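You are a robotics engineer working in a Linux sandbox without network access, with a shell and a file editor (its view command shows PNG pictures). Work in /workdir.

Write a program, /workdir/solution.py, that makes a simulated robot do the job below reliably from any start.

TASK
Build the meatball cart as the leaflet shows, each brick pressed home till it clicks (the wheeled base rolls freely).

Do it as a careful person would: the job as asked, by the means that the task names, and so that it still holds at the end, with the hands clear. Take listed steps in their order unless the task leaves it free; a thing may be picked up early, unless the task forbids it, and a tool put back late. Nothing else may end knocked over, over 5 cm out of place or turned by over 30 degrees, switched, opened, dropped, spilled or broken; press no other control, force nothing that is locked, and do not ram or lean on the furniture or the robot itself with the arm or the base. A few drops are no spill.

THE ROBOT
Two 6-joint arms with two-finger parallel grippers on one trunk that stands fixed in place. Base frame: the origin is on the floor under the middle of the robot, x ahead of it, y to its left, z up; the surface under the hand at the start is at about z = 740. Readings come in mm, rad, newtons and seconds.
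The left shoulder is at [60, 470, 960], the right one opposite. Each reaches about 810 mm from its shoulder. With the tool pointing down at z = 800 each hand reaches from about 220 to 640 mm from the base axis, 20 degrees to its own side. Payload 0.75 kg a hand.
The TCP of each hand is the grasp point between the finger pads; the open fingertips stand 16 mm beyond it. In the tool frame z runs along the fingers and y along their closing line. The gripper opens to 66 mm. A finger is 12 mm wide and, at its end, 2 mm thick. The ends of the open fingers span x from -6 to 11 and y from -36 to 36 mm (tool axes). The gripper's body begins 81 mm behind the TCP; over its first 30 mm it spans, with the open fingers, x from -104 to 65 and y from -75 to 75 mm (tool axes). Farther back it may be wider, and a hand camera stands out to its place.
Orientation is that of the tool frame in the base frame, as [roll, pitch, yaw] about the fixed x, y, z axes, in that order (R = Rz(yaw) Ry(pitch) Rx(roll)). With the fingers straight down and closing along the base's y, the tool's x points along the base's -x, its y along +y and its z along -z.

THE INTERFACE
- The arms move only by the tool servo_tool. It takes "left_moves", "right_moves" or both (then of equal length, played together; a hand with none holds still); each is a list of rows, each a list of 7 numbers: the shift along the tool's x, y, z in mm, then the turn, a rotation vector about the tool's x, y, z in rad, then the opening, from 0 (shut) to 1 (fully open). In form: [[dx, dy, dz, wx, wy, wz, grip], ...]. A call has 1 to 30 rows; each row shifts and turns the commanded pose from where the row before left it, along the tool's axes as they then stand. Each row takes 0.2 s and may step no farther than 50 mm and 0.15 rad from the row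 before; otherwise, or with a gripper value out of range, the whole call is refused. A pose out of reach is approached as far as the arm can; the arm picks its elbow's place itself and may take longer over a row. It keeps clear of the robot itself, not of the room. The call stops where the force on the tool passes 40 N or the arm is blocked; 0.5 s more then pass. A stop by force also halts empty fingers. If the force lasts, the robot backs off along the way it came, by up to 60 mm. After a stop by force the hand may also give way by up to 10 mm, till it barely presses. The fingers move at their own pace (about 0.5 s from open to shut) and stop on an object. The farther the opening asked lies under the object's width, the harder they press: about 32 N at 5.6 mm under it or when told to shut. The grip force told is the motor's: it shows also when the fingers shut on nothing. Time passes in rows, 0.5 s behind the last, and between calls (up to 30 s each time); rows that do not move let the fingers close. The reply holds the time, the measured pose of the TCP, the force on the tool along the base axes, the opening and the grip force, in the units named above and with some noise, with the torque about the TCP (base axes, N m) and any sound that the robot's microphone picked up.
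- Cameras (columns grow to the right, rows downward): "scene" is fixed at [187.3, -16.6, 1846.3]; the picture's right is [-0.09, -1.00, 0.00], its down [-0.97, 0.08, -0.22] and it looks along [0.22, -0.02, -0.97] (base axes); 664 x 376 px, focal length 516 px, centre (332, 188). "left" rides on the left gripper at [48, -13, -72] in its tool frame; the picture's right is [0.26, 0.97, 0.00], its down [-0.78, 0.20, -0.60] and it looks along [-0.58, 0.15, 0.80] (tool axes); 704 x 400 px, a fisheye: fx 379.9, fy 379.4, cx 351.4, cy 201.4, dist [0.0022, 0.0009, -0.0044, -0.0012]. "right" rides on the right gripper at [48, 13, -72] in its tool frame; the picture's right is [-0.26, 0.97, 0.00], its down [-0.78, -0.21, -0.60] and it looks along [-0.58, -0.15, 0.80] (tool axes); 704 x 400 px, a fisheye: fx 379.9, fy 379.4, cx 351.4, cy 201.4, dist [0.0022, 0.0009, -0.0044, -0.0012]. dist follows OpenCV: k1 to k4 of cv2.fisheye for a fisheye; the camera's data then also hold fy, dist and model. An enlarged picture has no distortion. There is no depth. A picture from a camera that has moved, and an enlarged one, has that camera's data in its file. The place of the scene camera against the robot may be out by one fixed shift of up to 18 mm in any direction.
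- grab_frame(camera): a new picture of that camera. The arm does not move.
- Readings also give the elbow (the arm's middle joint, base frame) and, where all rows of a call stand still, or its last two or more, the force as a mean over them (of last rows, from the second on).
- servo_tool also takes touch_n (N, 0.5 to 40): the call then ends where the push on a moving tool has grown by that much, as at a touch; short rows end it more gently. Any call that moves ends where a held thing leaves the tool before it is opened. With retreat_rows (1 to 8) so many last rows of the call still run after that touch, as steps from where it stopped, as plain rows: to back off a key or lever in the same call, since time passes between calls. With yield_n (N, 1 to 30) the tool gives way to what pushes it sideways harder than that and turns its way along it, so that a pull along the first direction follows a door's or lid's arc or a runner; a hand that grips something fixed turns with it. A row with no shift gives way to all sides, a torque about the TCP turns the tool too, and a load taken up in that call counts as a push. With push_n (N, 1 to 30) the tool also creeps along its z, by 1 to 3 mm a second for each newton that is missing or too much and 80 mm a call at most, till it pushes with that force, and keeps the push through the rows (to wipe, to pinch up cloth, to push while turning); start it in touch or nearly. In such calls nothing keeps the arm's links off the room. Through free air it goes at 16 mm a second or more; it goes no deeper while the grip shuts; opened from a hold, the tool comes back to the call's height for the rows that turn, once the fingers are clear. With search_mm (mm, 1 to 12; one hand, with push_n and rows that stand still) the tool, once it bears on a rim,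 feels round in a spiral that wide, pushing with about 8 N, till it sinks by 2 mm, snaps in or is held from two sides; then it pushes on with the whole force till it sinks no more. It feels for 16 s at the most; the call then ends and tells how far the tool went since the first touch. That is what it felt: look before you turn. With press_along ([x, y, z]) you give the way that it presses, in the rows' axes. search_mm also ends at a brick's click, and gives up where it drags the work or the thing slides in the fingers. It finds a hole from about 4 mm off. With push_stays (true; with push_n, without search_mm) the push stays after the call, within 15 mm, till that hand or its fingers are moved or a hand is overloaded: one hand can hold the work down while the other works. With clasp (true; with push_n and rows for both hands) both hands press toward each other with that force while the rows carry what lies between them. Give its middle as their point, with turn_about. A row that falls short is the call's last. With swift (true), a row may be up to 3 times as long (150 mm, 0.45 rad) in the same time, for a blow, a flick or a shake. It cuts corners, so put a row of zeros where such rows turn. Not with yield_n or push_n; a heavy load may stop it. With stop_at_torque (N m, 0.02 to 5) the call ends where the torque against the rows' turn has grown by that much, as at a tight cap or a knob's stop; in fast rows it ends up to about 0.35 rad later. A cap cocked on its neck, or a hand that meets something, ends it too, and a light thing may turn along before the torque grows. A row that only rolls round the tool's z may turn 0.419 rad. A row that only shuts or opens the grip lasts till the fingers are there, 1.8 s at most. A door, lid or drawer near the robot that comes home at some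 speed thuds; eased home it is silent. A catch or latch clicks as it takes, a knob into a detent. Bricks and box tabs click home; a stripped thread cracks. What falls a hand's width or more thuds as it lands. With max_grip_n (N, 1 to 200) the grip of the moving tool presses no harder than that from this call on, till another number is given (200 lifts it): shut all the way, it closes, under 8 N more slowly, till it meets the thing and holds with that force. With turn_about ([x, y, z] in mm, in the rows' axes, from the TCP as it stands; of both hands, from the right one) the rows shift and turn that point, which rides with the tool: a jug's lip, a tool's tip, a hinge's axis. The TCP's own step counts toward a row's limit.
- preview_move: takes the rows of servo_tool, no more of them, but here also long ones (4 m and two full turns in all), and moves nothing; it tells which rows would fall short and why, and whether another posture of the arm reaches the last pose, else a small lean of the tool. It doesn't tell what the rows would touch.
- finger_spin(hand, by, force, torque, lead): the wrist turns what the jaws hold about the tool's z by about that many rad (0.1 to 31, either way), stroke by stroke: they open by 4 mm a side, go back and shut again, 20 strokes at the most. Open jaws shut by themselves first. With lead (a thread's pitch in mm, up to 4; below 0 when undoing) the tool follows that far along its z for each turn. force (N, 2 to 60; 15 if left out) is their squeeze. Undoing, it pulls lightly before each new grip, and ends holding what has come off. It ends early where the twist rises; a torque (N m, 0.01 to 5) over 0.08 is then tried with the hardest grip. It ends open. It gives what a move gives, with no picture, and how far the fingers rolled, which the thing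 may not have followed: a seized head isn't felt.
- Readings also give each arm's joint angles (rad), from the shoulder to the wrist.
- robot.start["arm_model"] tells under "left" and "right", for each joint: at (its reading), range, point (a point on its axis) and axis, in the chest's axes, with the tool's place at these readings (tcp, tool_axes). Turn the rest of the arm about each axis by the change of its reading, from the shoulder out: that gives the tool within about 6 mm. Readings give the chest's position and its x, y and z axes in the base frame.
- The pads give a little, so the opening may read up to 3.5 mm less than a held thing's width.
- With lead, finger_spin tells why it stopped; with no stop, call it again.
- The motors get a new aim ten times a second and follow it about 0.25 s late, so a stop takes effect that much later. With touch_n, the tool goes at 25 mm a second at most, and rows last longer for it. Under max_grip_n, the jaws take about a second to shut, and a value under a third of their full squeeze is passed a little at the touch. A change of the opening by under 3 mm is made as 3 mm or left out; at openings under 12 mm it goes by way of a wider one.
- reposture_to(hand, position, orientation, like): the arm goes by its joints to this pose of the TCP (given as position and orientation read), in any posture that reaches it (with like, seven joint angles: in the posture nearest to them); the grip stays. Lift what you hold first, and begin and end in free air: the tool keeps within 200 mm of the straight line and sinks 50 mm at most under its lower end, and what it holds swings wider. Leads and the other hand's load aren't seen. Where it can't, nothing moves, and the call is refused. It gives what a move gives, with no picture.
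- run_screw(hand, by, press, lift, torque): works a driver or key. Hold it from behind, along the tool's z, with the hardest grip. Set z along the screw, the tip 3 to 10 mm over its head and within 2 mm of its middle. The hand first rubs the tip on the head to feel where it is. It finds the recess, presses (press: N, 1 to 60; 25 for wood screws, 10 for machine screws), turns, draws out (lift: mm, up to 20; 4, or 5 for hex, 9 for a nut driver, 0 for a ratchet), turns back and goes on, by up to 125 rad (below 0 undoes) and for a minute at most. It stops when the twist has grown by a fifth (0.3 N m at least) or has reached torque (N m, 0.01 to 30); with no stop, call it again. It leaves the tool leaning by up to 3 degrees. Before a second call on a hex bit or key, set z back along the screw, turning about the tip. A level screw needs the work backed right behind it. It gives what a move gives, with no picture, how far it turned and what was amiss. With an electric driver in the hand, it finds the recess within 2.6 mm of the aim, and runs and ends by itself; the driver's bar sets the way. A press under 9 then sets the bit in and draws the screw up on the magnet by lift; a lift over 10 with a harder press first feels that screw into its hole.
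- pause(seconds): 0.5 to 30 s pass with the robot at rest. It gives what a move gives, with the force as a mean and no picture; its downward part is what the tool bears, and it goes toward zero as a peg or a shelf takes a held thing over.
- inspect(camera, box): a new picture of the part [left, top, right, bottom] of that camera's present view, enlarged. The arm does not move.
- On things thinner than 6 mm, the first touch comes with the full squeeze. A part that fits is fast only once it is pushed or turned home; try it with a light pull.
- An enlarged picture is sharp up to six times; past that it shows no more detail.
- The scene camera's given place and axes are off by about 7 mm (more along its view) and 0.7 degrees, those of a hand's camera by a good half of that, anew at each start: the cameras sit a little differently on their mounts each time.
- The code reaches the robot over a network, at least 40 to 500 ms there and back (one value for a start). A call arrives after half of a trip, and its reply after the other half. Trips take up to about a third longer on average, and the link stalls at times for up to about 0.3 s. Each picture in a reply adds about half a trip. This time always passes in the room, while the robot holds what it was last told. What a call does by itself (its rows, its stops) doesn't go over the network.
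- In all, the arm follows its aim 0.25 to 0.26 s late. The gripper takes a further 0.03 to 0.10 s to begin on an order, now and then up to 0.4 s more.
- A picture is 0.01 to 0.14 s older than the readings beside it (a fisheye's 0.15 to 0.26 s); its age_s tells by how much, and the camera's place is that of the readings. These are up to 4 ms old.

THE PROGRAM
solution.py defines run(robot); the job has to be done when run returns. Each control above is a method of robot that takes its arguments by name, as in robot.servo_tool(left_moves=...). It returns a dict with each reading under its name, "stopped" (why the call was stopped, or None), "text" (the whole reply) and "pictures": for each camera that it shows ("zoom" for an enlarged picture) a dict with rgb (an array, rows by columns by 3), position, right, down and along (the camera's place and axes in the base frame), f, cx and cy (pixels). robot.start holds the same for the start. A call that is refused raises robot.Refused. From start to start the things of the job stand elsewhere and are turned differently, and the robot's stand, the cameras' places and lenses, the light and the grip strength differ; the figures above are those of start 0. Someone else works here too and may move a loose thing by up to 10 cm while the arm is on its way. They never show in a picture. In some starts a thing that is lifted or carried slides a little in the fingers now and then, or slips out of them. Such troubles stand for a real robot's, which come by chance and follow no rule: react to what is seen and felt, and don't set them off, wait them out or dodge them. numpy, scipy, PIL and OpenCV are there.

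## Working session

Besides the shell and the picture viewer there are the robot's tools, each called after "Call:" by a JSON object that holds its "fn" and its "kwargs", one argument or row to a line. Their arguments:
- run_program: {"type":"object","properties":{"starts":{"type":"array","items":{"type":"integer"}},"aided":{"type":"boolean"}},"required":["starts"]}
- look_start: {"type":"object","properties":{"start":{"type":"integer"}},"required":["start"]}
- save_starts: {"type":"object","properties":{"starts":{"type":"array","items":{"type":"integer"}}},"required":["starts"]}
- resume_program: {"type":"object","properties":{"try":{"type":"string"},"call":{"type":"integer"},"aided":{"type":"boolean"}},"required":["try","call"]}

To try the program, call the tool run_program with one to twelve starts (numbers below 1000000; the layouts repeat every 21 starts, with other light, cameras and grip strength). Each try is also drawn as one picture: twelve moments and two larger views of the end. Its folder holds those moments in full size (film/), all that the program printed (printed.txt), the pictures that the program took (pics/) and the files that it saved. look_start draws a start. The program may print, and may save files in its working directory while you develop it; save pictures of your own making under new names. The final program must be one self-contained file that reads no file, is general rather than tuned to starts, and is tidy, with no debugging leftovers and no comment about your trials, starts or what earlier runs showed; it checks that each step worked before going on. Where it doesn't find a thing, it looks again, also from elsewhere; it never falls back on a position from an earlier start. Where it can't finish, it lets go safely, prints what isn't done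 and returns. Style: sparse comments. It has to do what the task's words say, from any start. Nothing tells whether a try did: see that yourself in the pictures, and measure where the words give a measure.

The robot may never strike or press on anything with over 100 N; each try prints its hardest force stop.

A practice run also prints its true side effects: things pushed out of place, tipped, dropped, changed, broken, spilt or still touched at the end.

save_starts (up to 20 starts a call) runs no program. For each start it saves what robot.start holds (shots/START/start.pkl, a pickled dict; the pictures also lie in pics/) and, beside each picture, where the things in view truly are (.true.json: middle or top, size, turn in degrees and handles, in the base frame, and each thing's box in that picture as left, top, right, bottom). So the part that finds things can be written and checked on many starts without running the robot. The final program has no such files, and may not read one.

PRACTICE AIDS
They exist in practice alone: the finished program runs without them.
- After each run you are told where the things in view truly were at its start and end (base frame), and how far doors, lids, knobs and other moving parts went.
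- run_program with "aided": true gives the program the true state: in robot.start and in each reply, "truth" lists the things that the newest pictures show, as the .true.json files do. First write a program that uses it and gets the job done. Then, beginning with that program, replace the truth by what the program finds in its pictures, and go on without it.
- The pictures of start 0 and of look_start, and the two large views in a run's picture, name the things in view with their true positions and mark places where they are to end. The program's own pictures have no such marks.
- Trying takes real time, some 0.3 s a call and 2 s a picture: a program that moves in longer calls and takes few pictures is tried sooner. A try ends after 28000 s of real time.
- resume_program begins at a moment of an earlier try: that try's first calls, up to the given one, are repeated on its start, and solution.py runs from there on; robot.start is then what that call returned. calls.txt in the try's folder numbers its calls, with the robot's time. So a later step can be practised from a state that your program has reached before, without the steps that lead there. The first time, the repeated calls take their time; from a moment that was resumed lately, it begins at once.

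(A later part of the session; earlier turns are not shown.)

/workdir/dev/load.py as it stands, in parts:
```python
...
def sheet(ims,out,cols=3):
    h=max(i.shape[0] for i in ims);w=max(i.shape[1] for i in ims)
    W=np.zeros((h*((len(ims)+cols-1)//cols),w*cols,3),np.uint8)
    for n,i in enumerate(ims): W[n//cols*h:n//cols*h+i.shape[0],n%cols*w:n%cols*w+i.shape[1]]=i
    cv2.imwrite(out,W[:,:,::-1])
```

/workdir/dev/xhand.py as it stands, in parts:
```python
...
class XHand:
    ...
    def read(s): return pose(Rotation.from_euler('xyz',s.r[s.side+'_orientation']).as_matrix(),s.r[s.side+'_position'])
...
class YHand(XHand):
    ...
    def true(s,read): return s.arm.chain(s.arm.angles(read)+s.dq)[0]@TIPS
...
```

```bash
cd /workdir; cat src/c_vision.py src/d_arm.py dev/load.py
```

```text
# ---------------------------------------------------------------- fitting shapes to pictures

class Picture:
    """An enlarged, undistorted picture; T is the camera's pose as the robot reads it."""

    def __init__(self, data):
        self.rgb = np.ascontiguousarray(data["rgb"], np.uint8)
        self.f, self.centre = data["f"], np.array([data["cx"], data["cy"]]) - 0.5
        self.size = np.array(self.rgb.shape[1::-1])
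        u, _, v = np.linalg.svd(np.column_stack([data["right"], data["down"], data["along"]]))
        self.T = pose(u @ v, data["position"])
        self._slopes = {}

    def project(self, points):
        return points[..., :2] / np.maximum(points[..., 2:], 1.0) * self.f + self.centre

    def rays(self, pixels):
        xy = (np.asarray(pixels, float) - self.centre) / self.f
        return np.concatenate([xy, np.ones_like(xy[..., :1])], -1)

    def inside(self, pixels, margin=0):
        return ((pixels > margin) & (pixels < self.size - 1 - margin)).all(-1)

    def slopes(self, blur):
        """Gradients of the log colours along columns and rows."""
        if blur not in self._slopes:
            image = cv2.GaussianBlur(np.log(self.rgb.astype(np.float32) + 25), (0, 0), blur)
            self._slopes[blur] = [cv2.Sobel(image, -1, *d, scale=blur / 8) for d in ((1, 0), (0, 1))]
        return self._slopes[blur]

    def normals(self, points, tangents):
        d = tangents[..., :2] * points[..., 2:] - points[..., :2] * tangents[..., 2:]
        return unit(np.stack([-d[..., 1], d[..., 0]], -1))

    def response(self, pixels, normals, holes, blur):
        """Edge strength across the normals; a stud's hole counts only if it is dark inside."""
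        where = np.ascontiguousarray(pixels, np.float32)
        gx, gy = (cv2.remap(g, where, None, cv2.INTER_LINEAR) for g in self.slopes(blur))
        n = normals.astype(np.float32)
        across = gx * n[..., :1] + gy * n[..., 1:]
        along = gy * n[..., :1] - gx * n[..., 1:]
        size = np.sqrt(np.einsum("...i,...i", across, across) / 3)
        stray = np.sqrt(np.einsum("...i,...i", along, along) / 3)
        return np.maximum(size - 0.7 * stray, 0) * np.where(holes & (across @ np.ones(3, np.float32) < 0), 0, 1)


def visible_edges(pic, shape, T, blockers=()):
    """Edge samples of a shape at pose T (camera frame) that nothing covers."""
    points, tangents, kinds = shape.edges(inv(T)[:3, 3])
    cam = apply(T, points)
    keep = (cam[:, 2] > 20) & pic.inside(pic.project(cam), 3)
    keep &= np.linalg.norm(np.cross(unit(cam), tangents @ T[:3, :3].T), axis=1) > 0.15
    for other, at, grow in blockers:
        back = inv(at)
        keep[keep] = ~other.hides(back[:3, 3], apply(back, cam[keep]), grow)
    return points[keep], tangents[keep], kinds[keep]


WEIGHT = np.array([1.0, 1.0, 0.35, 0.35])
CONTRAST = 0.025


def score_poses(pic, edges, poses, blur, most=220):
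    """How well the edge samples meet the picture's edges, for each of many poses."""
    pick = np.flatnonzero(edges[2] <= HOLE)
    pick = pick[np.unique(np.linspace(0, len(pick) - 1, most).astype(int))]
    points, tangents, kinds = (a[pick] for a in edges)
    scores = []
    for chunk in np.array_split(np.asarray(poses, np.float32), len(poses) // 1500 + 1):
        turn = chunk[:, :3, :3].transpose(0, 2, 1)
        cam = points.astype(np.float32) @ turn + chunk[:, None, :3, 3]
        normals = pic.normals(cam, tangents.astype(np.float32) @ turn)
        r = pic.response(pic.project(cam), normals, kinds == HOLE, blur)
        scores.append((r / (r + 2 * CONTRAST)).mean(1))
    return np.concatenate(scores)


class Fit:
    def __init__(self, T, support=0.0, count=0, cover=None):
        self.T, self.support, self.count = T, support, count
        self.cover = np.eye(6) * 1e4 if cover is None else cover


def refine(pic, shape, T, blockers=(), prior=None, sigma=(20, 20, 20, 0.2, 0.2, 0.2), reach=(1.6, 1.0, 0.6, 0.4)):
    """Moves the shape onto the edges within reach (mm). sigma is the trust in the prior, in the shape's axes."""
    prior = T if prior is None else prior
    stiff = np.diag(1 / np.square(sigma, dtype=float))
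    fit = Fit(T)
    for span in reach:
        points, tangents, kinds = visible_edges(pic, shape, T, blockers)
        if len(points) < 12:
            return Fit(T)
        cam = apply(T, points)
        scale = pic.f / np.median(cam[:, 2])
        width = max(2.5, span * scale)
        steps = np.linspace(-width, width, 2 * int(min(width * 1.5, 14)) + 1)
        pixels, normals = pic.project(cam), pic.normals(cam, tangents @ T[:3, :3].T)
        r = pic.response(pixels[:, None] + normals[:, None] * steps[:, None], normals[:, None],
                         (kinds == HOLE)[:, None], 1.6 if width > 8 else 1.0)
        low, mid, high = r[:, :-2], r[:, 1:-1], r[:, 2:]
        strength = np.where((mid > low) & (mid >= high), mid ** 2 / (mid ** 2 + CONTRAST ** 2), 0)
        offsets = steps[1:-1] + (steps[1] - steps[0]) * ((high - low) / (4 * mid - 2 * low - 2 * high + 1e-9)).clip(-1, 1)
        rank = strength * np.sqrt(mid)
        rows = np.arange(len(points))
        for soft in (0.7, 0.5, 0.35, 0.25):
            tolerance = max(0.8, soft * width)
            cam = apply(T, points)
            miss = offsets - ((pic.project(cam) - pixels) * normals).sum(1)[:, None]
            best = (rank / (1 + (miss / tolerance) ** 2)).argmax(1)
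            miss, sure = miss[rows, best], strength[rows, best]
            weight = WEIGHT[kinds] * sure / (1 + (miss / tolerance) ** 2) ** 2
            lever = np.c_[normals, -(normals * cam[:, :2]).sum(1) / cam[:, 2]] * (pic.f / cam[:, 2:]) @ T[:3, :3]
            A = np.c_[lever, np.cross(points, lever)]
            H = A.T @ (A * weight[:, None]) / 4 + stiff
            step = np.linalg.solve(H, A.T @ (weight * miss) / 4 - stiff @ twist(inv(prior) @ T))
            T = T @ from_twist(step)
        main = kinds <= HOLE
        met = (sure * (np.abs(miss) < max(1.0, 0.25 * scale)))[main]
        fit = Fit(T, met.sum() / max(main.sum(), 1), int(met.sum()), np.linalg.inv(H))
        fit.detail = points, kinds, miss, sure, lever
    return fit


# ---------------------------------------------------------------- the arms

TABLE = 740.0
OPEN = 66.0
TIPS = shift(4.5, 0, 14.5)
DOWN = rot(EY * np.pi)


def finger_corners(opening, side, length):
    """One finger as a wedge, in the frame of the fingertips."""
    return np.array([(x, side * (opening / 2 + y), -d) for d in (0, length)
                     for x in (5 + 0.183 * d, -5 - 0.371 * d) for y in (0.102 * d, 1.7 + 0.4625 * d)])


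def finger_shape(opening):
    shape = Shape()
    for side in (-1, 1):
        c = finger_corners(opening, side, 72)
        shape.add_hull(c)
        for a, b, part in ((0, 2, 1), (0, 2, 1), (2, 6, 0.55), (1, 5, 0.3)):
            shape.add_line(c[a], c[a] + (c[b] - c[a]) * part)
    return shape


class Arm:
    """Kinematics in six angles: azimuth, shoulder, elbow, forearm roll, wrist pitch, tool roll."""

    def __init__(self, model, chest):
        shoulder, elbow, wrist = (np.array(model["point"][i]) for i in (1, 3, 5))
        self.shoulder = shoulder + chest
        self.lengths = [np.linalg.norm(b - a) for a, b in
                        ((shoulder, elbow), (elbow, wrist), (wrist, np.array(model["tcp"])))]

    def chain(self, q):
        """The tool's pose, and each joint's axis and place."""
        R, p, axes, places = np.eye(3), self.shoulder, [], []
        for angle, axis, length in zip(q, (EZ, EY, EY, EZ, EY, EZ), (0, *self.lengths[:2], 0, self.lengths[2], 0)):
            axes.append(R @ axis)
            places.append(p)
            R = R @ rot(axis * angle)
            p = p + R[:, 2] * length
        return pose(R, p), np.array(axes), np.array(places)

    def wrist(self, T):
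        return T[:3, 3] - self.lengths[2] * T[:3, 2] - self.shoulder

    def angles(self, T):
        w, (a, b, _) = self.wrist(T), self.lengths
        bend = np.arccos(np.clip((w @ w - a * a - b * b) / (2 * a * b), -1, 1))
        lean = np.arctan2(np.hypot(w[0], w[1]), w[2]) - np.arctan2(b * np.sin(bend), a + b * np.cos(bend))
        azimuth = np.arctan2(w[1], w[0])
        M = (rot(EZ * azimuth) @ rot(EY * (lean + bend))).T @ T[:3, :3]
        return np.array([azimuth, lean, bend, np.arctan2(M[1, 2], M[0, 2]),
                         np.arccos(np.clip(M[2, 2], -1, 1)), np.arctan2(M[2, 1], -M[2, 0])])

    def reaches(self, T, reach=578.0):
        q = self.angles(T)
        return (150 < np.linalg.norm(self.wrist(T)) < reach and q[1] < 1.36
                and abs(q[3]) < 1.6 and 0.2 < q[4] < 2.1 and abs(q[5]) < 2.9)

    def polar(self, T):
        """Azimuth, radius and height of the tool, its tilt and its roll: for smooth travel."""
        d = T[:3, 3] - self.shoulder
        azimuth = np.arctan2(d[1], d[0])
        R = rot(-EZ * azimuth) @ T[:3, :3]
        axis = np.cross(-EZ, R[:, 2])
        tilt = unit(axis) * np.arccos(np.clip(-R[2, 2], -1, 1))
        roll = self.angles(T)[5]
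        roll += wrap(yaw_of((rot(tilt) @ DOWN).T @ R) - roll)
        return np.array([azimuth, np.hypot(d[0], d[1]), d[2], tilt[0], tilt[1], roll])

    def from_polar(self, v):
        turn = rot(EZ * v[0])
        return pose(turn @ rot((v[3], v[4], 0)) @ DOWN @ rot(EZ * v[5]), self.shoulder + turn @ (v[1], 0, v[2]))
import glob,os,pickle,time,json
for _f in sorted(glob.glob('/workdir/src/*.py')):
    exec(compile(open(_f).read(),_f,'exec'),globals())
np.set_printoptions(precision=2,suppress=True,linewidth=200)
def overlay(pic,items,scale=1.0,crop=None):
    im=pic.rgb.copy()
    if scale!=1: im=cv2.resize(im,None,fx=scale,fy=scale,interpolation=cv2.INTER_CUBIC)
    for it in items:
        shape,T=it[:2]; bl=it[2] if len(it)>2 else ()
        P,t,k=visible_edges(pic,shape,T,bl)
        for (u,v),kk in zip(pic.project(apply(T,P)),k):
            cv2.circle(im,(int(((u+.5)*scale-.5)*16),int(((v+.5)*scale-.5)*16)),14,[(0,255,0),(255,0,255),(0,255,255),(255,255,0)][kk],-1,cv2.LINE_AA,4)
    return im
def sheet(ims,out,cols=3):
    h=max(i.shape[0] for i in ims);w=max(i.shape[1] for i in ims)
    W=np.zeros((h*((len(ims)+cols-1)//cols),w*cols,3),np.uint8)
    for n,i in enumerate(ims): W[n//cols*h:n//cols*h+i.shape[0],n%cols*w:n%cols*w+i.shape[1]]=i
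    cv2.imwrite(out,W[:,:,::-1])
```

```bash
cd /workdir; cat dev/xhand.py; cat runs/009_start18/solution.py; cat solution.py
```

```text
def rows_between(A,B,step=45,turn=0.14):
    w=rotvec(A[:3,:3].T@B[:3,:3]);d=B[:3,3]-A[:3,3]
    n=int(max(1,np.ceil(np.linalg.norm(d)/step),np.ceil(np.linalg.norm(w)/turn)))
    return [pose(A[:3,:3]@rot(w*t),A[:3,3]+d*t) for t in np.arange(1,n+1)/n]
LOG=[]
class XHand:
    def __init__(s,robot,side):
        s.robot,s.side=robot,side;s.r=robot.start
        st=robot.start if 'arm_model' in robot.start else pickle.load(open('/workdir/shots/0/start.pkl','rb'))
        s.arm=Arm(st['arm_model'][side],np.array(st['chest position']))
        s.aim=s.read;s.grip=min(1,s.r[side+'_opening']/66);s.fingers=None;s.C=[];s.fix=np.eye(4)
    @property
    def read(s): return pose(Rotation.from_euler('xyz',s.r[s.side+'_orientation']).as_matrix(),s.r[s.side+'_position'])
    @property
    def opening(s): return s.r[s.side+'_opening']
    @property
    def force(s): return np.array(s.r[s.side+'_contact_force'])
    def play(s,Ts,grip=None,**k):
        if grip is not None: s.grip=grip
        rows=[]
        for T in Ts:
            rows.append([float(x) for x in [*twist(inv(s.aim)@T),s.grip]]);s.aim=T
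        for i in range(0,len(rows),30):
            s.r=s.robot.servo_tool(**{s.side+'_moves':rows[i:i+30]},**k)
            if s.r['stopped']: print('STOP',s.r['stopped']);break
        if s.r['stopped'] or 'push_n' in k: s.aim=s.read
        LOG.append(dict(kind='move',h=s.side,cmd=s.aim.copy(),opt=k,r={a:b for a,b in s.r.items() if a!='pictures'}))
        extra={a:b for a,b in s.r.items() if not a.startswith(('left','right','chest')) and a not in('text','time','truth','pictures','stopped')}
        if extra: print('   EXTRA',extra)
        return s.r
    def go(s,T,still=0,step=45,**k): return s.play(rows_between(s.aim,T,step)+[T]*still,**k)
    def travel(s,T,still=1,**k):
        a,b=s.arm.polar(s.aim),s.arm.polar(T);n=1
        while True:
            Ts=[s.arm.from_polar(a+(b-a)*t) for t in np.arange(n+1)/n]
            d=np.array([twist(inv(A)@B) for A,B in zip(Ts,Ts[1:])])
            if np.linalg.norm(d[:,:3],axis=1).max()<46 and np.linalg.norm(d[:,3:],axis=1).max()<.145: break
            n+=1
        return s.play(Ts[1:]+[T]*still,**k)
    def err(s,T):
        X=s.read;return np.r_[T[:3,3]-X[:3,3],np.degrees(rotvec(T[:3,:3]@X[:3,:3].T))]
    def settle(s,T,tol=(.5,.5,.8,.4,.4,.3),n=6,gain=1.0):
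        for i in range(n):
            e=s.err(T);print('   settle',i,e)
            if (np.abs(e)<tol).all(): break
            dq=s.arm.angles(T)-s.arm.angles(s.read)
            s.go(s.arm.chain(s.arm.angles(s.aim)+gain*dq)[0])
    def pic(s,box=(150,0,550,400),tag=''):
        p=s.robot.inspect(camera=s.side,box=list(box))['pictures']['zoom']
        LOG.append(dict(kind='pic',h=s.side,tag=tag,pic=p,r={a:b for a,b in s.r.items() if a!='pictures'}))
        P=Picture(p);s.C.append(twist(inv(s.read)@P.T));P.read=P.T@inv(from_twist(np.mean(s.C,0)));P.opening=s.opening
        return P
    def calibrate(s,pic):
        T0=inv(pic.T)@s.read@TIPS;S=finger_shape(s.opening);e=(S.points,S.tangents,S.kinds)
        S.planes=[]
        g=np.arange(-13.5,13.6,1.5)
        H=np.array([T0@shift(x,y,z) for x in g for y in g for z in g]);sc=score_poses(pic,e,H,3.0)
        f=max((refine(pic,S,H[i],prior=T0,sigma=(9,9,9,.01,.01,.01),reach=(2,1.6,1,.6,.4)) for i in np.argsort(-sc)[:5]),key=lambda f:f.support)
        s.fingers=f.T;print('fingers',f.support,twist(inv(T0)@f.T))
    def cam(s,pic): return s.fix@pic.read@TIPS@inv(s.fingers)
    def block(s,pic): return [(finger_shape(pic.opening),s.fingers,0.6)]
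    def find(s,pic,shape,W,span=20,zs=(-10,0,10),ya=(-.08,-.04,0,.04,.08),extra=(),top=20,step=2):
        T=inv(s.cam(pic))@W;bl=s.block(pic)+list(extra)
        e=visible_edges(pic,shape,T,bl);ray=unit(inv(T)[:3,3]-[0,0,top]);g=np.arange(-span,span+.1,step)
        H=np.array([T@flat(x+ray[0]*z,y+ray[1]*z,ray[2]*z,a) for x in g for y in g for z in zs for a in ya])
        sc=score_poses(pic,e,H,3.0,150)
        fits=[refine(pic,shape,H[i],bl,prior=H[i],sigma=(9,9,9,.05,.05,.1),reach=(2.5,2,1.6,1,.6,.4)) for i in np.argsort(-sc)[:5]]
        f=max(fits,key=lambda f:f.count);LOG[-1].setdefault('fits',[]).append((f.T,f.support,f.cover))
        print('   find',round(f.support,2),f.count,(s.cam(pic)@f.T)[:3,3],np.degrees(rotvec((s.cam(pic)@f.T)[:3,:3]@W[:3,:3].T)))
        return f
def save_log(**k): pickle.dump(dict(log=LOG,**k),open('log.pkl','wb'))
KINDS={'dark grey wheeled base':BASE,'blue two-by-four brick':BLUE,'white one-by-four brick':BAR,'light green round brick':GREEN,'yellow three-by-four building plate':COUNTER,'grey round brick':GREY,'black two-by-two building plate':LID,'orange two-by-two brick':ORANGE,'white round brick':BOWLS,'red round brick':CHILLI,'brown round brick':SOY,'white one-by-four window frame':WINDOW,'red two-by-eight building plate':ROOF,'red two-by-three sloped brick':SLOPE}
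def truth(start):
    seen={}
    for c in ['scene','left','right']:
        for t in json.load(open(f'/workdir/shots/{start}/pics/000_{c}.true.json'))['things']: seen[(t['name'],tuple(t['centre']))]=t
    return [(KINDS[t['name']],flat(*t['centre'][:2],740,np.radians(t['yaw']))) for t in seen.values()]
class YHand(XHand):
    dq=np.zeros(6);held=None
    def true(s,read): return s.arm.chain(s.arm.angles(read)+s.dq)[0]@TIPS
    def told(s,X): return s.arm.chain(s.arm.angles(X@inv(TIPS))-s.dq)[0]
    @property
    def tips(s): return s.true(s.read)
    def cam(s,pic): return s.true(pic.read)@inv(s.fingers)
    def block(s,pic):
        b=[(finger_shape(pic.opening),s.fingers,0.6)]
        if s.held: b.append((s.held[0].shape,s.fingers@s.held[1],0.6))
        return b
    def rel(s,X,**k):
        dq=s.arm.angles(s.told(X))-s.arm.angles(s.read)
        return s.go(s.arm.chain(s.arm.angles(s.aim)+dq)[0],**k)
    def miss(s,X):
        Y=s.tips;return np.r_[X[:3,3]-Y[:3,3],np.degrees(rotvec(X[:3,:3]@Y[:3,:3].T))]
    def fine(s,X,tol=(.4,.4,.8,.5,.5,.4),n=6,gain=1.0):
        for i in range(n):
            e=s.miss(X);print('   fine',i,e,s.force)
            if (np.abs(e)<tol).all(): break
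            dq=s.arm.angles(s.told(X))-s.arm.angles(s.read)
            s.go(s.arm.chain(s.arm.angles(s.aim)+gain*dq)[0])
    def best(s,W,Gs):
        return min((W@G for G in Gs),key=lambda X:abs(s.arm.angles(X)[5]))
    def inhand(s,pic,kind,H):
        T=s.fingers@H;bl=[(finger_shape(pic.opening),s.fingers,0.6)]
        f=refine(pic,kind.shape,T,bl,sigma=(3,3,3,.05,.05,.05),reach=(3,2.5,2,1.6,1,.6,.4))
        H2=inv(s.fingers)@f.T;d=twist(inv(H)@H2);print('   inhand',round(f.support,2),f.count,d[:3],np.degrees(d[3:]))
        LOG[-1].setdefault('held',(kind.name,f.T));return H2
    def say(s,tag=''):
        r=s.r;print(tag,'t',r['time'],'stop',r['stopped'],'F',s.force,'open',s.opening,'grip',r[s.side+'_grip_force'],'|',[l for l in r['text'].split('\n') if not l.startswith(('left','right','chest','time'))])
def grasps(z,turns=(0,np.pi)): return [flat(0,0,z,a)@pose(DOWN) for a in turns]
def cell(i,j,z,yaw=0): return flat((i-3.5)*16,(j-1.5)*16,DECK+z,yaw)
def _sync(s,T):
    s.r=s.robot.reposture_to(hand=s.side,position=T[:3,3].tolist(),orientation=Rotation.from_matrix(T[:3,:3]).as_euler('xyz').tolist());s.aim=T
def _nudge(s,dq,**k):
    s.play([s.arm.chain(s.arm.angles(s.aim)+dq)[0]]*k.pop('n',1),**k)
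def _jac(s):
    X,ax,pl=s.arm.chain(s.arm.angles(s.read)+s.dq);p=(X@TIPS)[:3,3]
    return np.vstack([np.cross(ax,p-pl).T,ax.T])
def _creep(s,X,tol=.35,ztol=1.0,n=25,gain=.7,quiet=False):
    for i in range(n):
        e=s.miss(X)
        if not quiet: print('   creep',i,e)
        if np.hypot(*e[:2])<tol and abs(e[2])<ztol and np.abs(e[3:]).max()<.6: break
        e[3:]=np.radians(e[3:]);w=np.array([1,1,.5,25,25,60.])
        J=s.jac()*w[:,None];dq=np.linalg.solve(J.T@J+np.eye(6)*15**2,J.T@(e*w))
        s.nudge(gain*dq)
    print('   crept',i,s.miss(X))
YHand.sync=_sync;YHand.nudge=_nudge;YHand.jac=_jac;YHand.creep=_creep
exec(open('/workdir/dev/load.py').read()); exec(open('/workdir/dev/xhand.py').read())
def run(robot):
    try: main(robot)
    finally: save_log(fingers={h.side:h.fingers for h in H})
H=[]
def main(robot):
    L,R=YHand(robot,'left'),YHand(robot,'right');H.extend([L,R])
    L.dq=np.array([12,-5,7,-51,-19,68])*1e-3
    tr=truth(18)
    R.travel(R.arm.from_polar([-.2,380,0,0,0,0]))
    h=L;h.calibrate(h.pic(tag='fingers'));h.sync(h.aim)
    B=tr[0][1];W=tr[2][1];k=BLUE
    X=h.best(W,grasps(6))
    h.travel(h.told(shift(z=120)@X),still=0)
    h.go(h.told(shift(z=35)@X),still=3,grip=50/66)
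    pic=h.pic(tag='pre');W=h.cam(pic)@h.find(pic,k.shape,W).T
    X=h.best(W,grasps(6))
    h.rel(X,step=12);h.creep(X,tol=.8,quiet=True)
    h.play([h.aim],grip=0);h.say('shut')
    Hd=inv(h.tips)@W
    h.go(shift(z=70)@h.aim,still=1,step=30);h.say('lift')
    pic=h.pic(tag='lift');Hd=h.inhand(pic,k,Hd);Hd=h.inhand(pic,k,Hd);h.held=k,Hd
    def target(B):
        return h.best(B,[cell(.5,1.5,0,a)@inv(Hd) for a in (np.pi/2,-np.pi/2)])
    X=target(B)
    h.travel(h.told(shift(z=70)@X),still=0)
    h.go(h.told(shift(z=30)@X),still=3)
    pic=h.pic(tag='base');B=h.cam(pic)@h.find(pic,BASE.shape,B,top=DECK,span=10).T
    def look(tag):
        h.play([h.aim])
        pic=h.pic(tag=tag);B2=h.cam(pic)@h.find(pic,BASE.shape,B,top=DECK,span=4,zs=(0,),ya=(0,)).T;H2=h.inhand(pic,k,Hd)
        d=twist(inv(B2@cell(.5,1.5,0,0))@h.cam(pic)@h.fingers@H2);print(' * brick on base',d[:3],np.degrees(d[3:]),h.force)
        return B2
    X=target(B);h.rel(shift(z=8)@X,step=10,still=2)
    for off in [(0,1.3),(1.3,0),(0,.9),(.9,0),(0,.5),(0,0),(0,0)]:
        print('=== offset',off)
        B=look('hover');X=target(B@shift(*off))
        h.creep(shift(z=5.4)@X,ztol=.7,quiet=off!=(0,1.3))
        for n in range(5):
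            J=h.jac();h.nudge(-J[2]*np.array([0,1/230,1/200,0,0,0])*1e-3*2.0);print('      miss',h.miss(X),h.force,[l for l in h.r['text'].split('\n') if not l.startswith(('left','right','chest','time'))])
        B=look('touch')
        if h.miss(X)[2]>-3.2: break
        h.go(shift(z=22)@h.aim,still=1);X=target(B);h.rel(shift(z=8)@X,step=10,still=1)
    for n in range(12):
        J=h.jac();h.nudge(-J[2]*np.array([0,1/230,1/200,0,0,0])*1e-3*2.0);print('      miss',h.miss(X),h.force,[l for l in h.r['text'].split('\n') if not l.startswith(('left','right','chest','time'))])
        if h.force[2]>32: break
    look('pushed')
    h.go(shift(z=3)@h.read);h.play([h.aim],grip=45/66);h.say('open');h.held=None
    h.go(shift(z=50)@h.aim,still=2,step=20)
    pic=h.pic(tag='after')
exec(open('/workdir/dev/load.py').read()); exec(open('/workdir/dev/xhand.py').read())
def run(robot):
    try: main(robot)
    finally: save_log(fingers={h.side:h.fingers for h in H},start={k:v for k,v in robot.start.items() if k!='pictures'})
H=[]
def main(robot):
    t=time.time()
    L,R=YHand(robot,'left'),YHand(robot,'right');H.extend([L,R])
    for h,s in((L,1),(R,-1)):
        v=h.arm.polar(h.aim);h.travel(h.arm.from_polar([v[0],333,97,0,.44,v[5]]),still=0)
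        h.travel(h.arm.from_polar([.3*s,333,97,0,.44,0]),still=0)
    for h,s in((L,1),(R,-1)):
        for a in [.3,-.12,-.54,-.92,-1.25]:
            h.travel(h.arm.from_polar([a*s,333,97,0,.44,0]),still=3);h.pic(tag='survey')
        if s>0:
            h.travel(h.arm.from_polar([-.62,400,60,0,-.35,0]),still=3);h.pic(box=(200,20,500,320),tag='leaflet')
        h.travel(h.arm.from_polar([.1*s,333,97,0,.44,0]),still=0)
    print(round(t),round(time.time()))
```

```bash
cd /workdir; cat dev/show.py; cat dev/t14.py; ls runs/011_start0 runs/011_start0/pics; python3 - <<'E'
import json
d=json.load(open('shots/0/pics/000_scene.true.json'))
for t in d['things']: print(t)
E
```

```text
import sys
exec(open('/workdir/dev/load.py').read()); exec(open('/workdir/dev/xhand.py').read())
D=pickle.load(open(sys.argv[1]+'/log.pkl','rb'))
ims=[]
P=[l for l in D['log'] if l['kind']=='pic']
sel=[int(a) for a in sys.argv[2].split(',')] if len(sys.argv)>2 else range(len(P))
names={k.name:k for k in list(KINDS.values())+[RIDGE,LAMP]}
for n in sel:
    l=P[n];pic=Picture(l['pic']);it=[]
    if len(sys.argv)>3:
        if 'held' in l: it.append((names[l['held'][0]].shape,l['held'][1]))
        if 'fits' in l and l['tag'] not in('pre','pre2'): it.append((BASE.shape,l['fits'][-1][0],it[:1] and [(it[0][0],it[0][1],.6)]))
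    im=overlay(pic,it);cv2.putText(im,f"{n} {l['tag']}",(5,25),0,.9,(255,255,0),2);ims.append(im)
sheet(ims,'/tmp/s.png',3 if len(ims)>4 else 2)
exec(open('/workdir/dev/load.py').read())
ims=[]
def tones(pic):
    rgb=cv2.GaussianBlur(pic.rgb.astype(np.float32),(0,0),1.0)+8
    r,g,b=rgb.transpose(2,0,1)
    rough=(g>.7*r)&(g<.95*r)&(b>.35*r)&(b<.68*r)&(r>90)
    ref=np.median(rgb[::4,::4][rough[::4,::4]],0)
    L=np.log(rgb/ref);return np.stack([L[...,0]-L[...,1],L[...,2]-L[...,1],L[...,1]],-1),ref,rough
H=np.zeros((500,500,3),np.float32);H2=H.copy()
for s in (0,5,6,9,11,16):
    D=pickle.load(open(f'/workdir/runs/011_start{s}/log.pkl','rb'))
    for n,l in enumerate([l for l in D['log'] if l.get('tag')=='survey']):
        pic=Picture(l['pic']);t,ref,rough=tones(pic);print(s,n,ref.round(),round(rough.mean(),2),end='; ')
        c=pic.rgb.reshape(-1,3)[::3];t=t.reshape(-1,3)[::3]
        P=lambda a,lo,hi:((a-lo)/(hi-lo)*500).astype(int).clip(0,499)
        H[P(t[:,1],-1.3,2),P(t[:,0],-1,2)]=c;H2[P(t[:,1],-1.3,2),P(t[:,2],-2.5,.8)]=c
    print()
ims=[cv2.resize(h.astype(np.uint8),None,fx=2,fy=2,interpolation=cv2.INTER_NEAREST) for h in(H,H2)]
for im,(lo,hi) in zip(ims,((-1,2),(-2.5,.8))):
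    for a in np.arange(-2.5,2.1,.5):
        x=int((a-lo)/(hi-lo)*1000);y=int((a+1.3)/3.3*1000);cv2.line(im,(x,0),(x,1000),(0,255,255) if a==0 else(0,90,90),1);cv2.line(im,(0,y),(1000,y),(0,255,255) if a==0 else(0,90,90),1)
sheet(ims,'/tmp/s.png',2)
runs/011_start0:
calls.txt
film
film.png
log.pkl
pics
printed.txt
solution.py

runs/011_start0/pics:
000_left.json
000_left.png
000_right.json
000_right.png
000_scene.json
000_scene.png
007_zoom.json
007_zoom.png
009_zoom.json
009_zoom.png
012_zoom.json
012_zoom.png
014_zoom.json
014_zoom.png
016_zoom.json
016_zoom.png
019_zoom.json
019_zoom.png
022_zoom.json
022_zoom.png
025_zoom.json
025_zoom.png
027_zoom.json
027_zoom.png
029_zoom.json
029_zoom.png
032_zoom.json
032_zoom.png
{'name': 'dark grey wheeled base', 'centre': [520.0, -4.0, 758.0], 'size': [128.0, 90.0, 36.0], 'yaw': 179.0, 'tilt': 0, 'foot_top_z': [740.0, 776.0], 'box': [302, 125, 335, 184]}
{'name': 'blue two-by-four brick', 'centre': [307.0, -173.0, 752.0], 'size': [64.0, 32.0, 23.0], 'yaw': -87.0, 'tilt': 0, 'foot_top_z': [740.0, 763.0], 'box': [389, 236, 422, 255]}
{'name': 'blue two-by-four brick', 'centre': [415.0, 317.0, 752.0], 'size': [64.0, 32.0, 23.0], 'yaw': -3.0, 'tilt': 0, 'foot_top_z': [740.0, 763.0], 'box': [164, 199, 182, 230]}
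{'name': 'white one-by-four brick', 'centre': [276.0, 293.0, 752.0], 'size': [64.0, 16.0, 23.0], 'yaw': 94.0, 'tilt': 0, 'foot_top_z': [740.0, 763.0]}
{'name': 'light green round brick', 'centre': [440.0, -232.0, 752.0], 'size': [32.0, 32.0, 23.0], 'yaw': 150.0, 'tilt': 0, 'foot_top_z': [740.0, 763.0], 'box': [417, 174, 433, 191]}
{'name': 'yellow three-by-four building plate', 'centre': [220.0, -361.0, 745.0], 'size': [64.0, 48.0, 11.0], 'yaw': 111.0, 'tilt': 0, 'foot_top_z': [740.0, 751.0], 'box': [479, 263, 518, 297]}
{'name': 'yellow three-by-four building plate', 'centre': [567.0, 137.0, 745.0], 'size': [64.0, 48.0, 11.0], 'yaw': 76.0, 'tilt': 0, 'foot_top_z': [740.0, 751.0], 'box': [238, 129, 270, 155]}
{'name': 'grey round brick', 'centre': [434.0, -513.0, 752.0], 'size': [32.0, 32.0, 23.0], 'yaw': -97.0, 'tilt': 0, 'foot_top_z': [740.0, 763.0]}
{'name': 'black two-by-two building plate', 'centre': [462.0, -144.0, 745.0], 'size': [32.0, 32.0, 11.0], 'yaw': 84.0, 'tilt': 0, 'foot_top_z': [740.0, 751.0], 'box': [376, 170, 391, 185]}
{'name': 'orange two-by-two brick', 'centre': [320.0, -81.0, 752.0], 'size': [32.0, 32.0, 23.0], 'yaw': 88.0, 'tilt': 0, 'foot_top_z': [740.0, 763.0], 'box': [354, 235, 370, 251]}
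{'name': 'white round brick', 'centre': [218.0, -99.0, 752.0], 'size': [32.0, 32.0, 23.0], 'yaw': 33.0, 'tilt': 0, 'foot_top_z': [740.0, 763.0], 'box': [367, 283, 383, 299]}
{'name': 'red round brick', 'centre': [263.0, 174.0, 752.0], 'size': [16.0, 16.0, 23.0], 'yaw': 104.0, 'tilt': 0, 'foot_top_z': [740.0, 763.0], 'box': [238, 277, 247, 285]}
{'name': 'brown round brick', 'centre': [407.0, -73.0, 752.0], 'size': [16.0, 16.0, 23.0], 'yaw': 11.0, 'tilt': 0, 'foot_top_z': [740.0, 763.0], 'box': [350, 199, 358, 208]}
{'name': 'white one-by-four window frame', 'centre': [406.0, 93.0, 761.0], 'size': [64.0, 16.0, 43.0], 'yaw': -110.0, 'tilt': 0, 'foot_top_z': [740.0, 783.0], 'box': [263, 201, 293, 218]}
{'name': 'white one-by-four window frame', 'centre': [503.0, -220.0, 761.0], 'size': [64.0, 16.0, 43.0], 'yaw': -121.0, 'tilt': 0, 'foot_top_z': [740.0, 783.0], 'box': [401, 143, 431, 166]}
{'name': 'red two-by-eight building plate', 'centre': [352.0, -298.0, 745.0], 'size': [128.0, 32.0, 11.0], 'yaw': -4.0, 'tilt': 0, 'foot_top_z': [740.0, 751.0], 'box': [451, 191, 470, 251]}
```

```bash
cd /workdir; python3 - <<'E'
exec(open('dev/load.py').read())
L=pickle.load(open('runs/011_start0/log.pkl','rb'))['log']
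P=[e for e in L if e['kind']=='pic']
print([(e['h'],e['tag'],e['pic']['rgb'].shape,e['pic']['f']) for e in P])
sheet([e['pic']['rgb'] for e in P if e['tag']=='survey'][:6],'/tmp/s.png',3)
E
```

```text
[('left', 'survey', (704, 704, 3), 538.9), ('left', 'survey', (704, 704, 3), 538.9), ('left', 'survey', (704, 704, 3), 538.9), ('left', 'survey', (704, 704, 3), 538.9), ('left', 'survey', (704, 704, 3), 538.9), ('left', 'leaflet', (704, 704, 3), 775.1), ('right', 'survey', (704, 704, 3), 538.9), ('right', 'survey', (704, 704, 3), 538.9), ('right', 'survey', (704, 704, 3), 538.9), ('right', 'survey', (704, 704, 3), 538.9), ('right', 'survey', (704, 704, 3), 538.9)]
```

View /tmp/s.png

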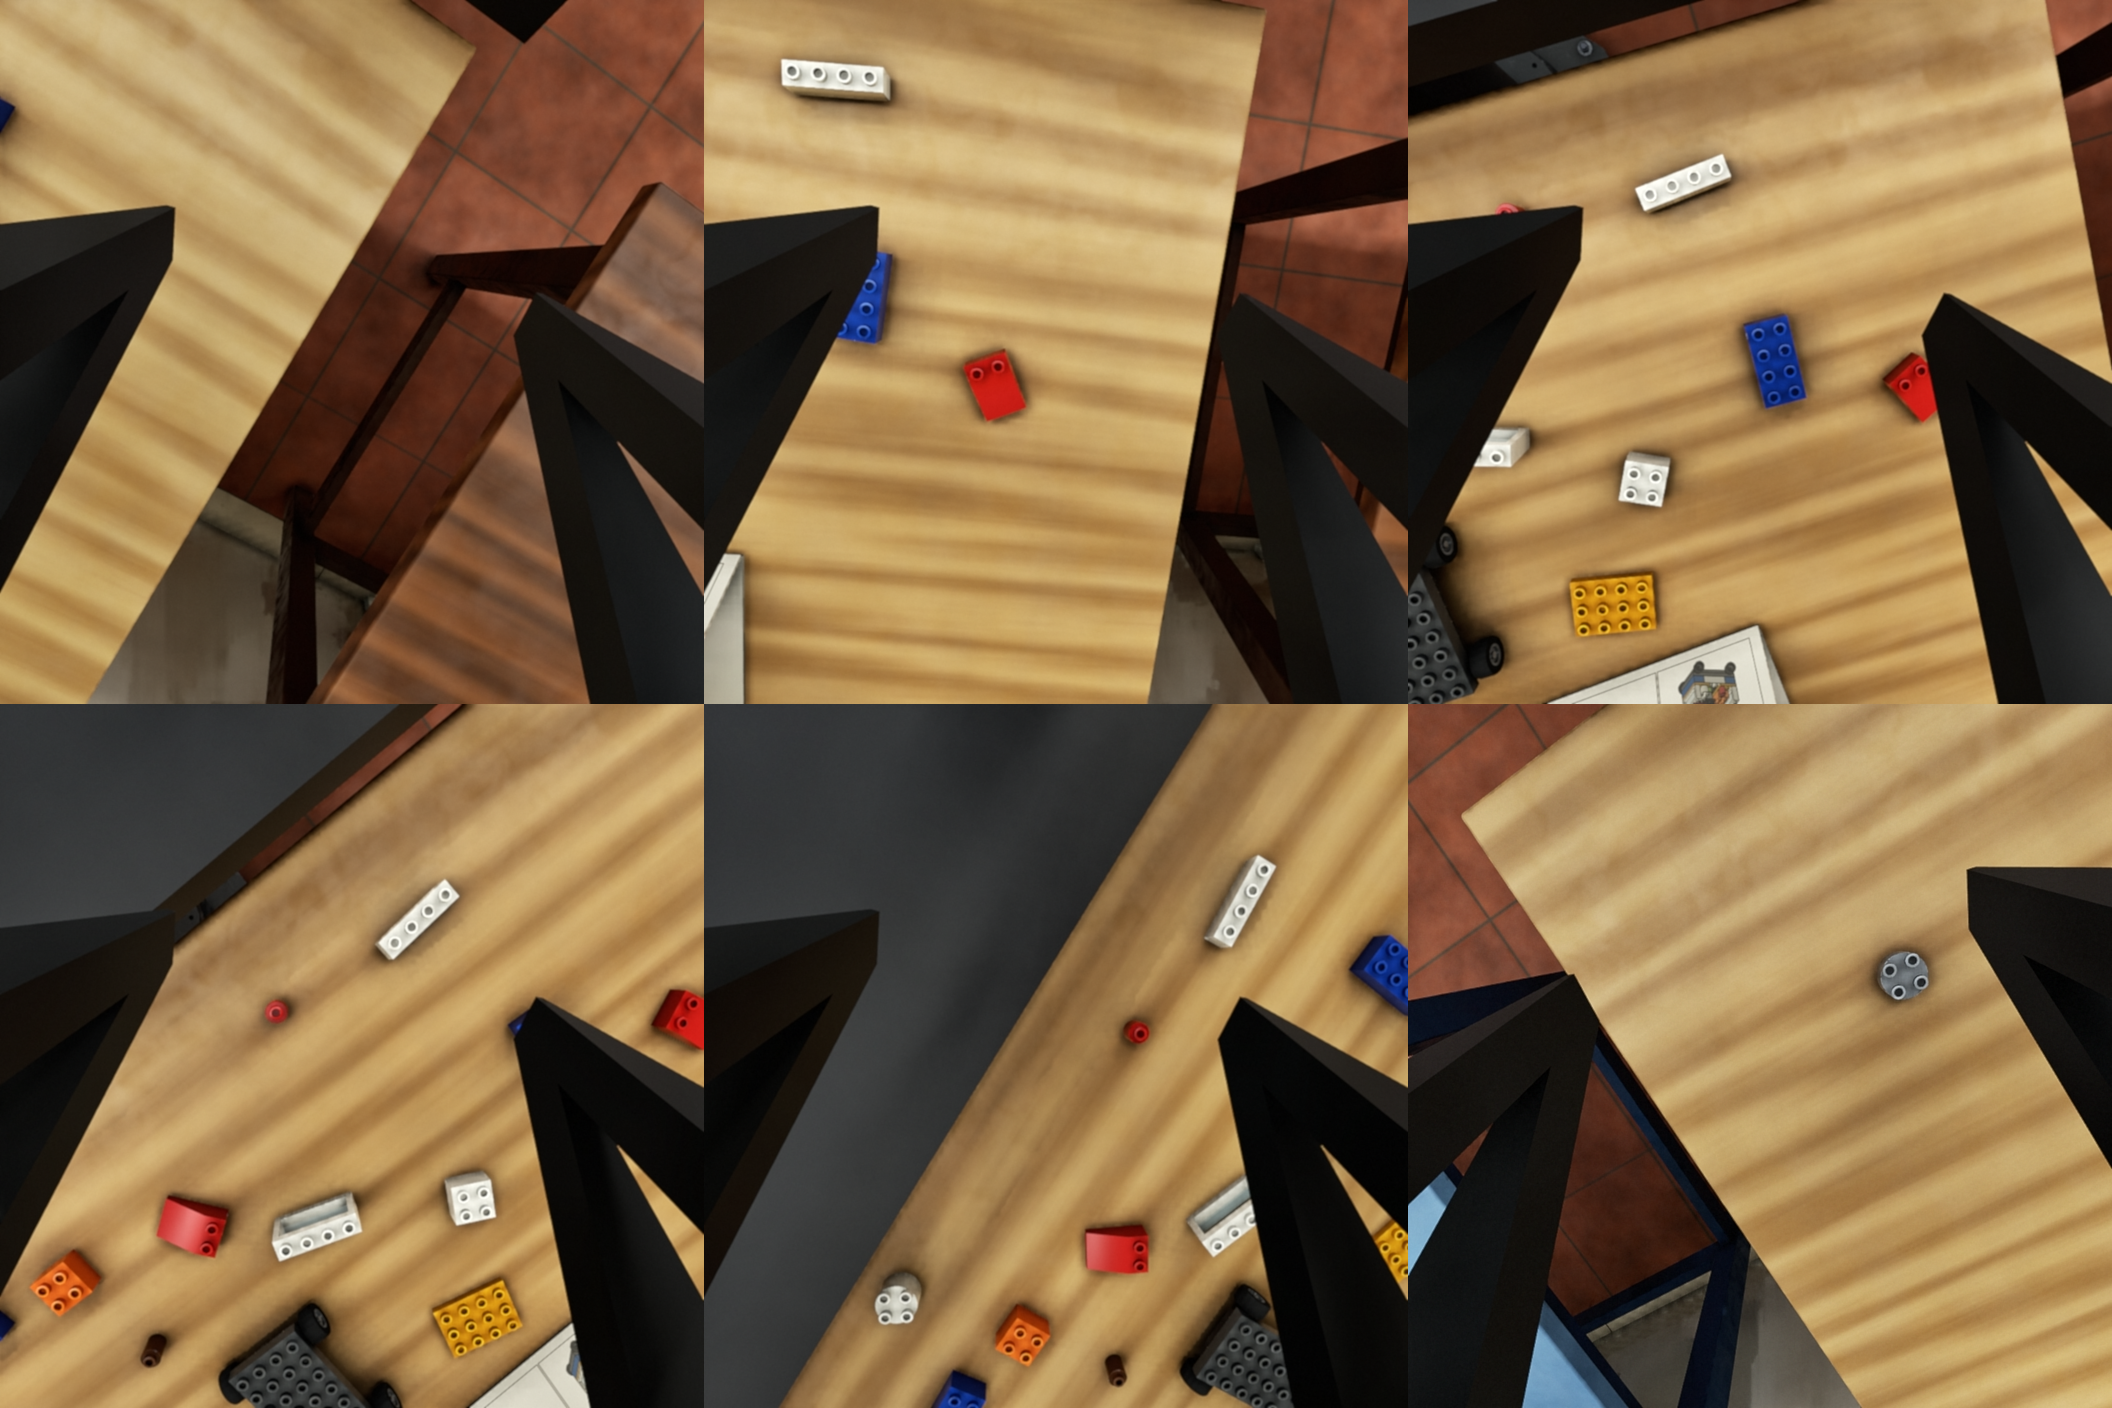

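View /workdir/start0/pics/000_scene.png

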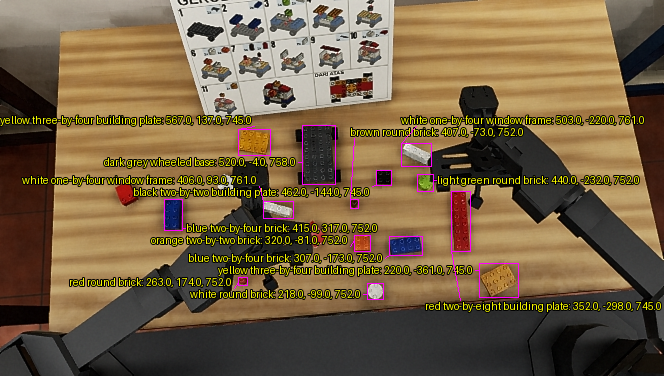

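```bash
cd /workdir; python3 - <<'E'
exec(open('dev/load.py').read())
ims=[]
for s in range(1,13):
    d=pickle.load(open(f'shots/{s}/start.pkl','rb'))['pictures']['scene']
    ims.append(d['rgb']); print(s,d['position'],d['along'],d['f'])
sheet(ims,'/tmp/s.png',3)
E
```

```text
1 [ 230.2  107.9 1861.2] [ 0.18 -0.04 -0.98] 458.7
2 [  94.6  156.9 1824. ] [ 0.26 -0.2  -0.95] 447.2
3 [ 198.8 -107.6 1829.7] [ 0.18  0.07 -0.98] 515.2
4 [ 197.8  -28.6 1856.3] [ 0.24 -0.02 -0.97] 516.5
5 [ 304.6  363.8 1786.1] [ 0.22 -0.26 -0.94] 331.2
6 [ 302.8  -11.  1894. ] [ 0.17 -0.09 -0.98] 480.9
7 [-125.9  915.5 2320.7] [ 0.28 -0.48 -0.83] 516.5
8 [ 187.7   59.7 1838.7] [ 0.26  0.06 -0.96] 485.8
9 [ 168.2  354.2 1844.9] [ 0.22 -0.27 -0.94] 381.2
10 [  37.3 -931.5 1911.5] [ 0.29  0.57 -0.77] 457.6
11 [ 264.3   20.3 1827. ] [ 0.23  0.02 -0.97] 473.5
12 [ 328.4 -406.4 1779.7] [ 0.11  0.33 -0.94] 348.8
```

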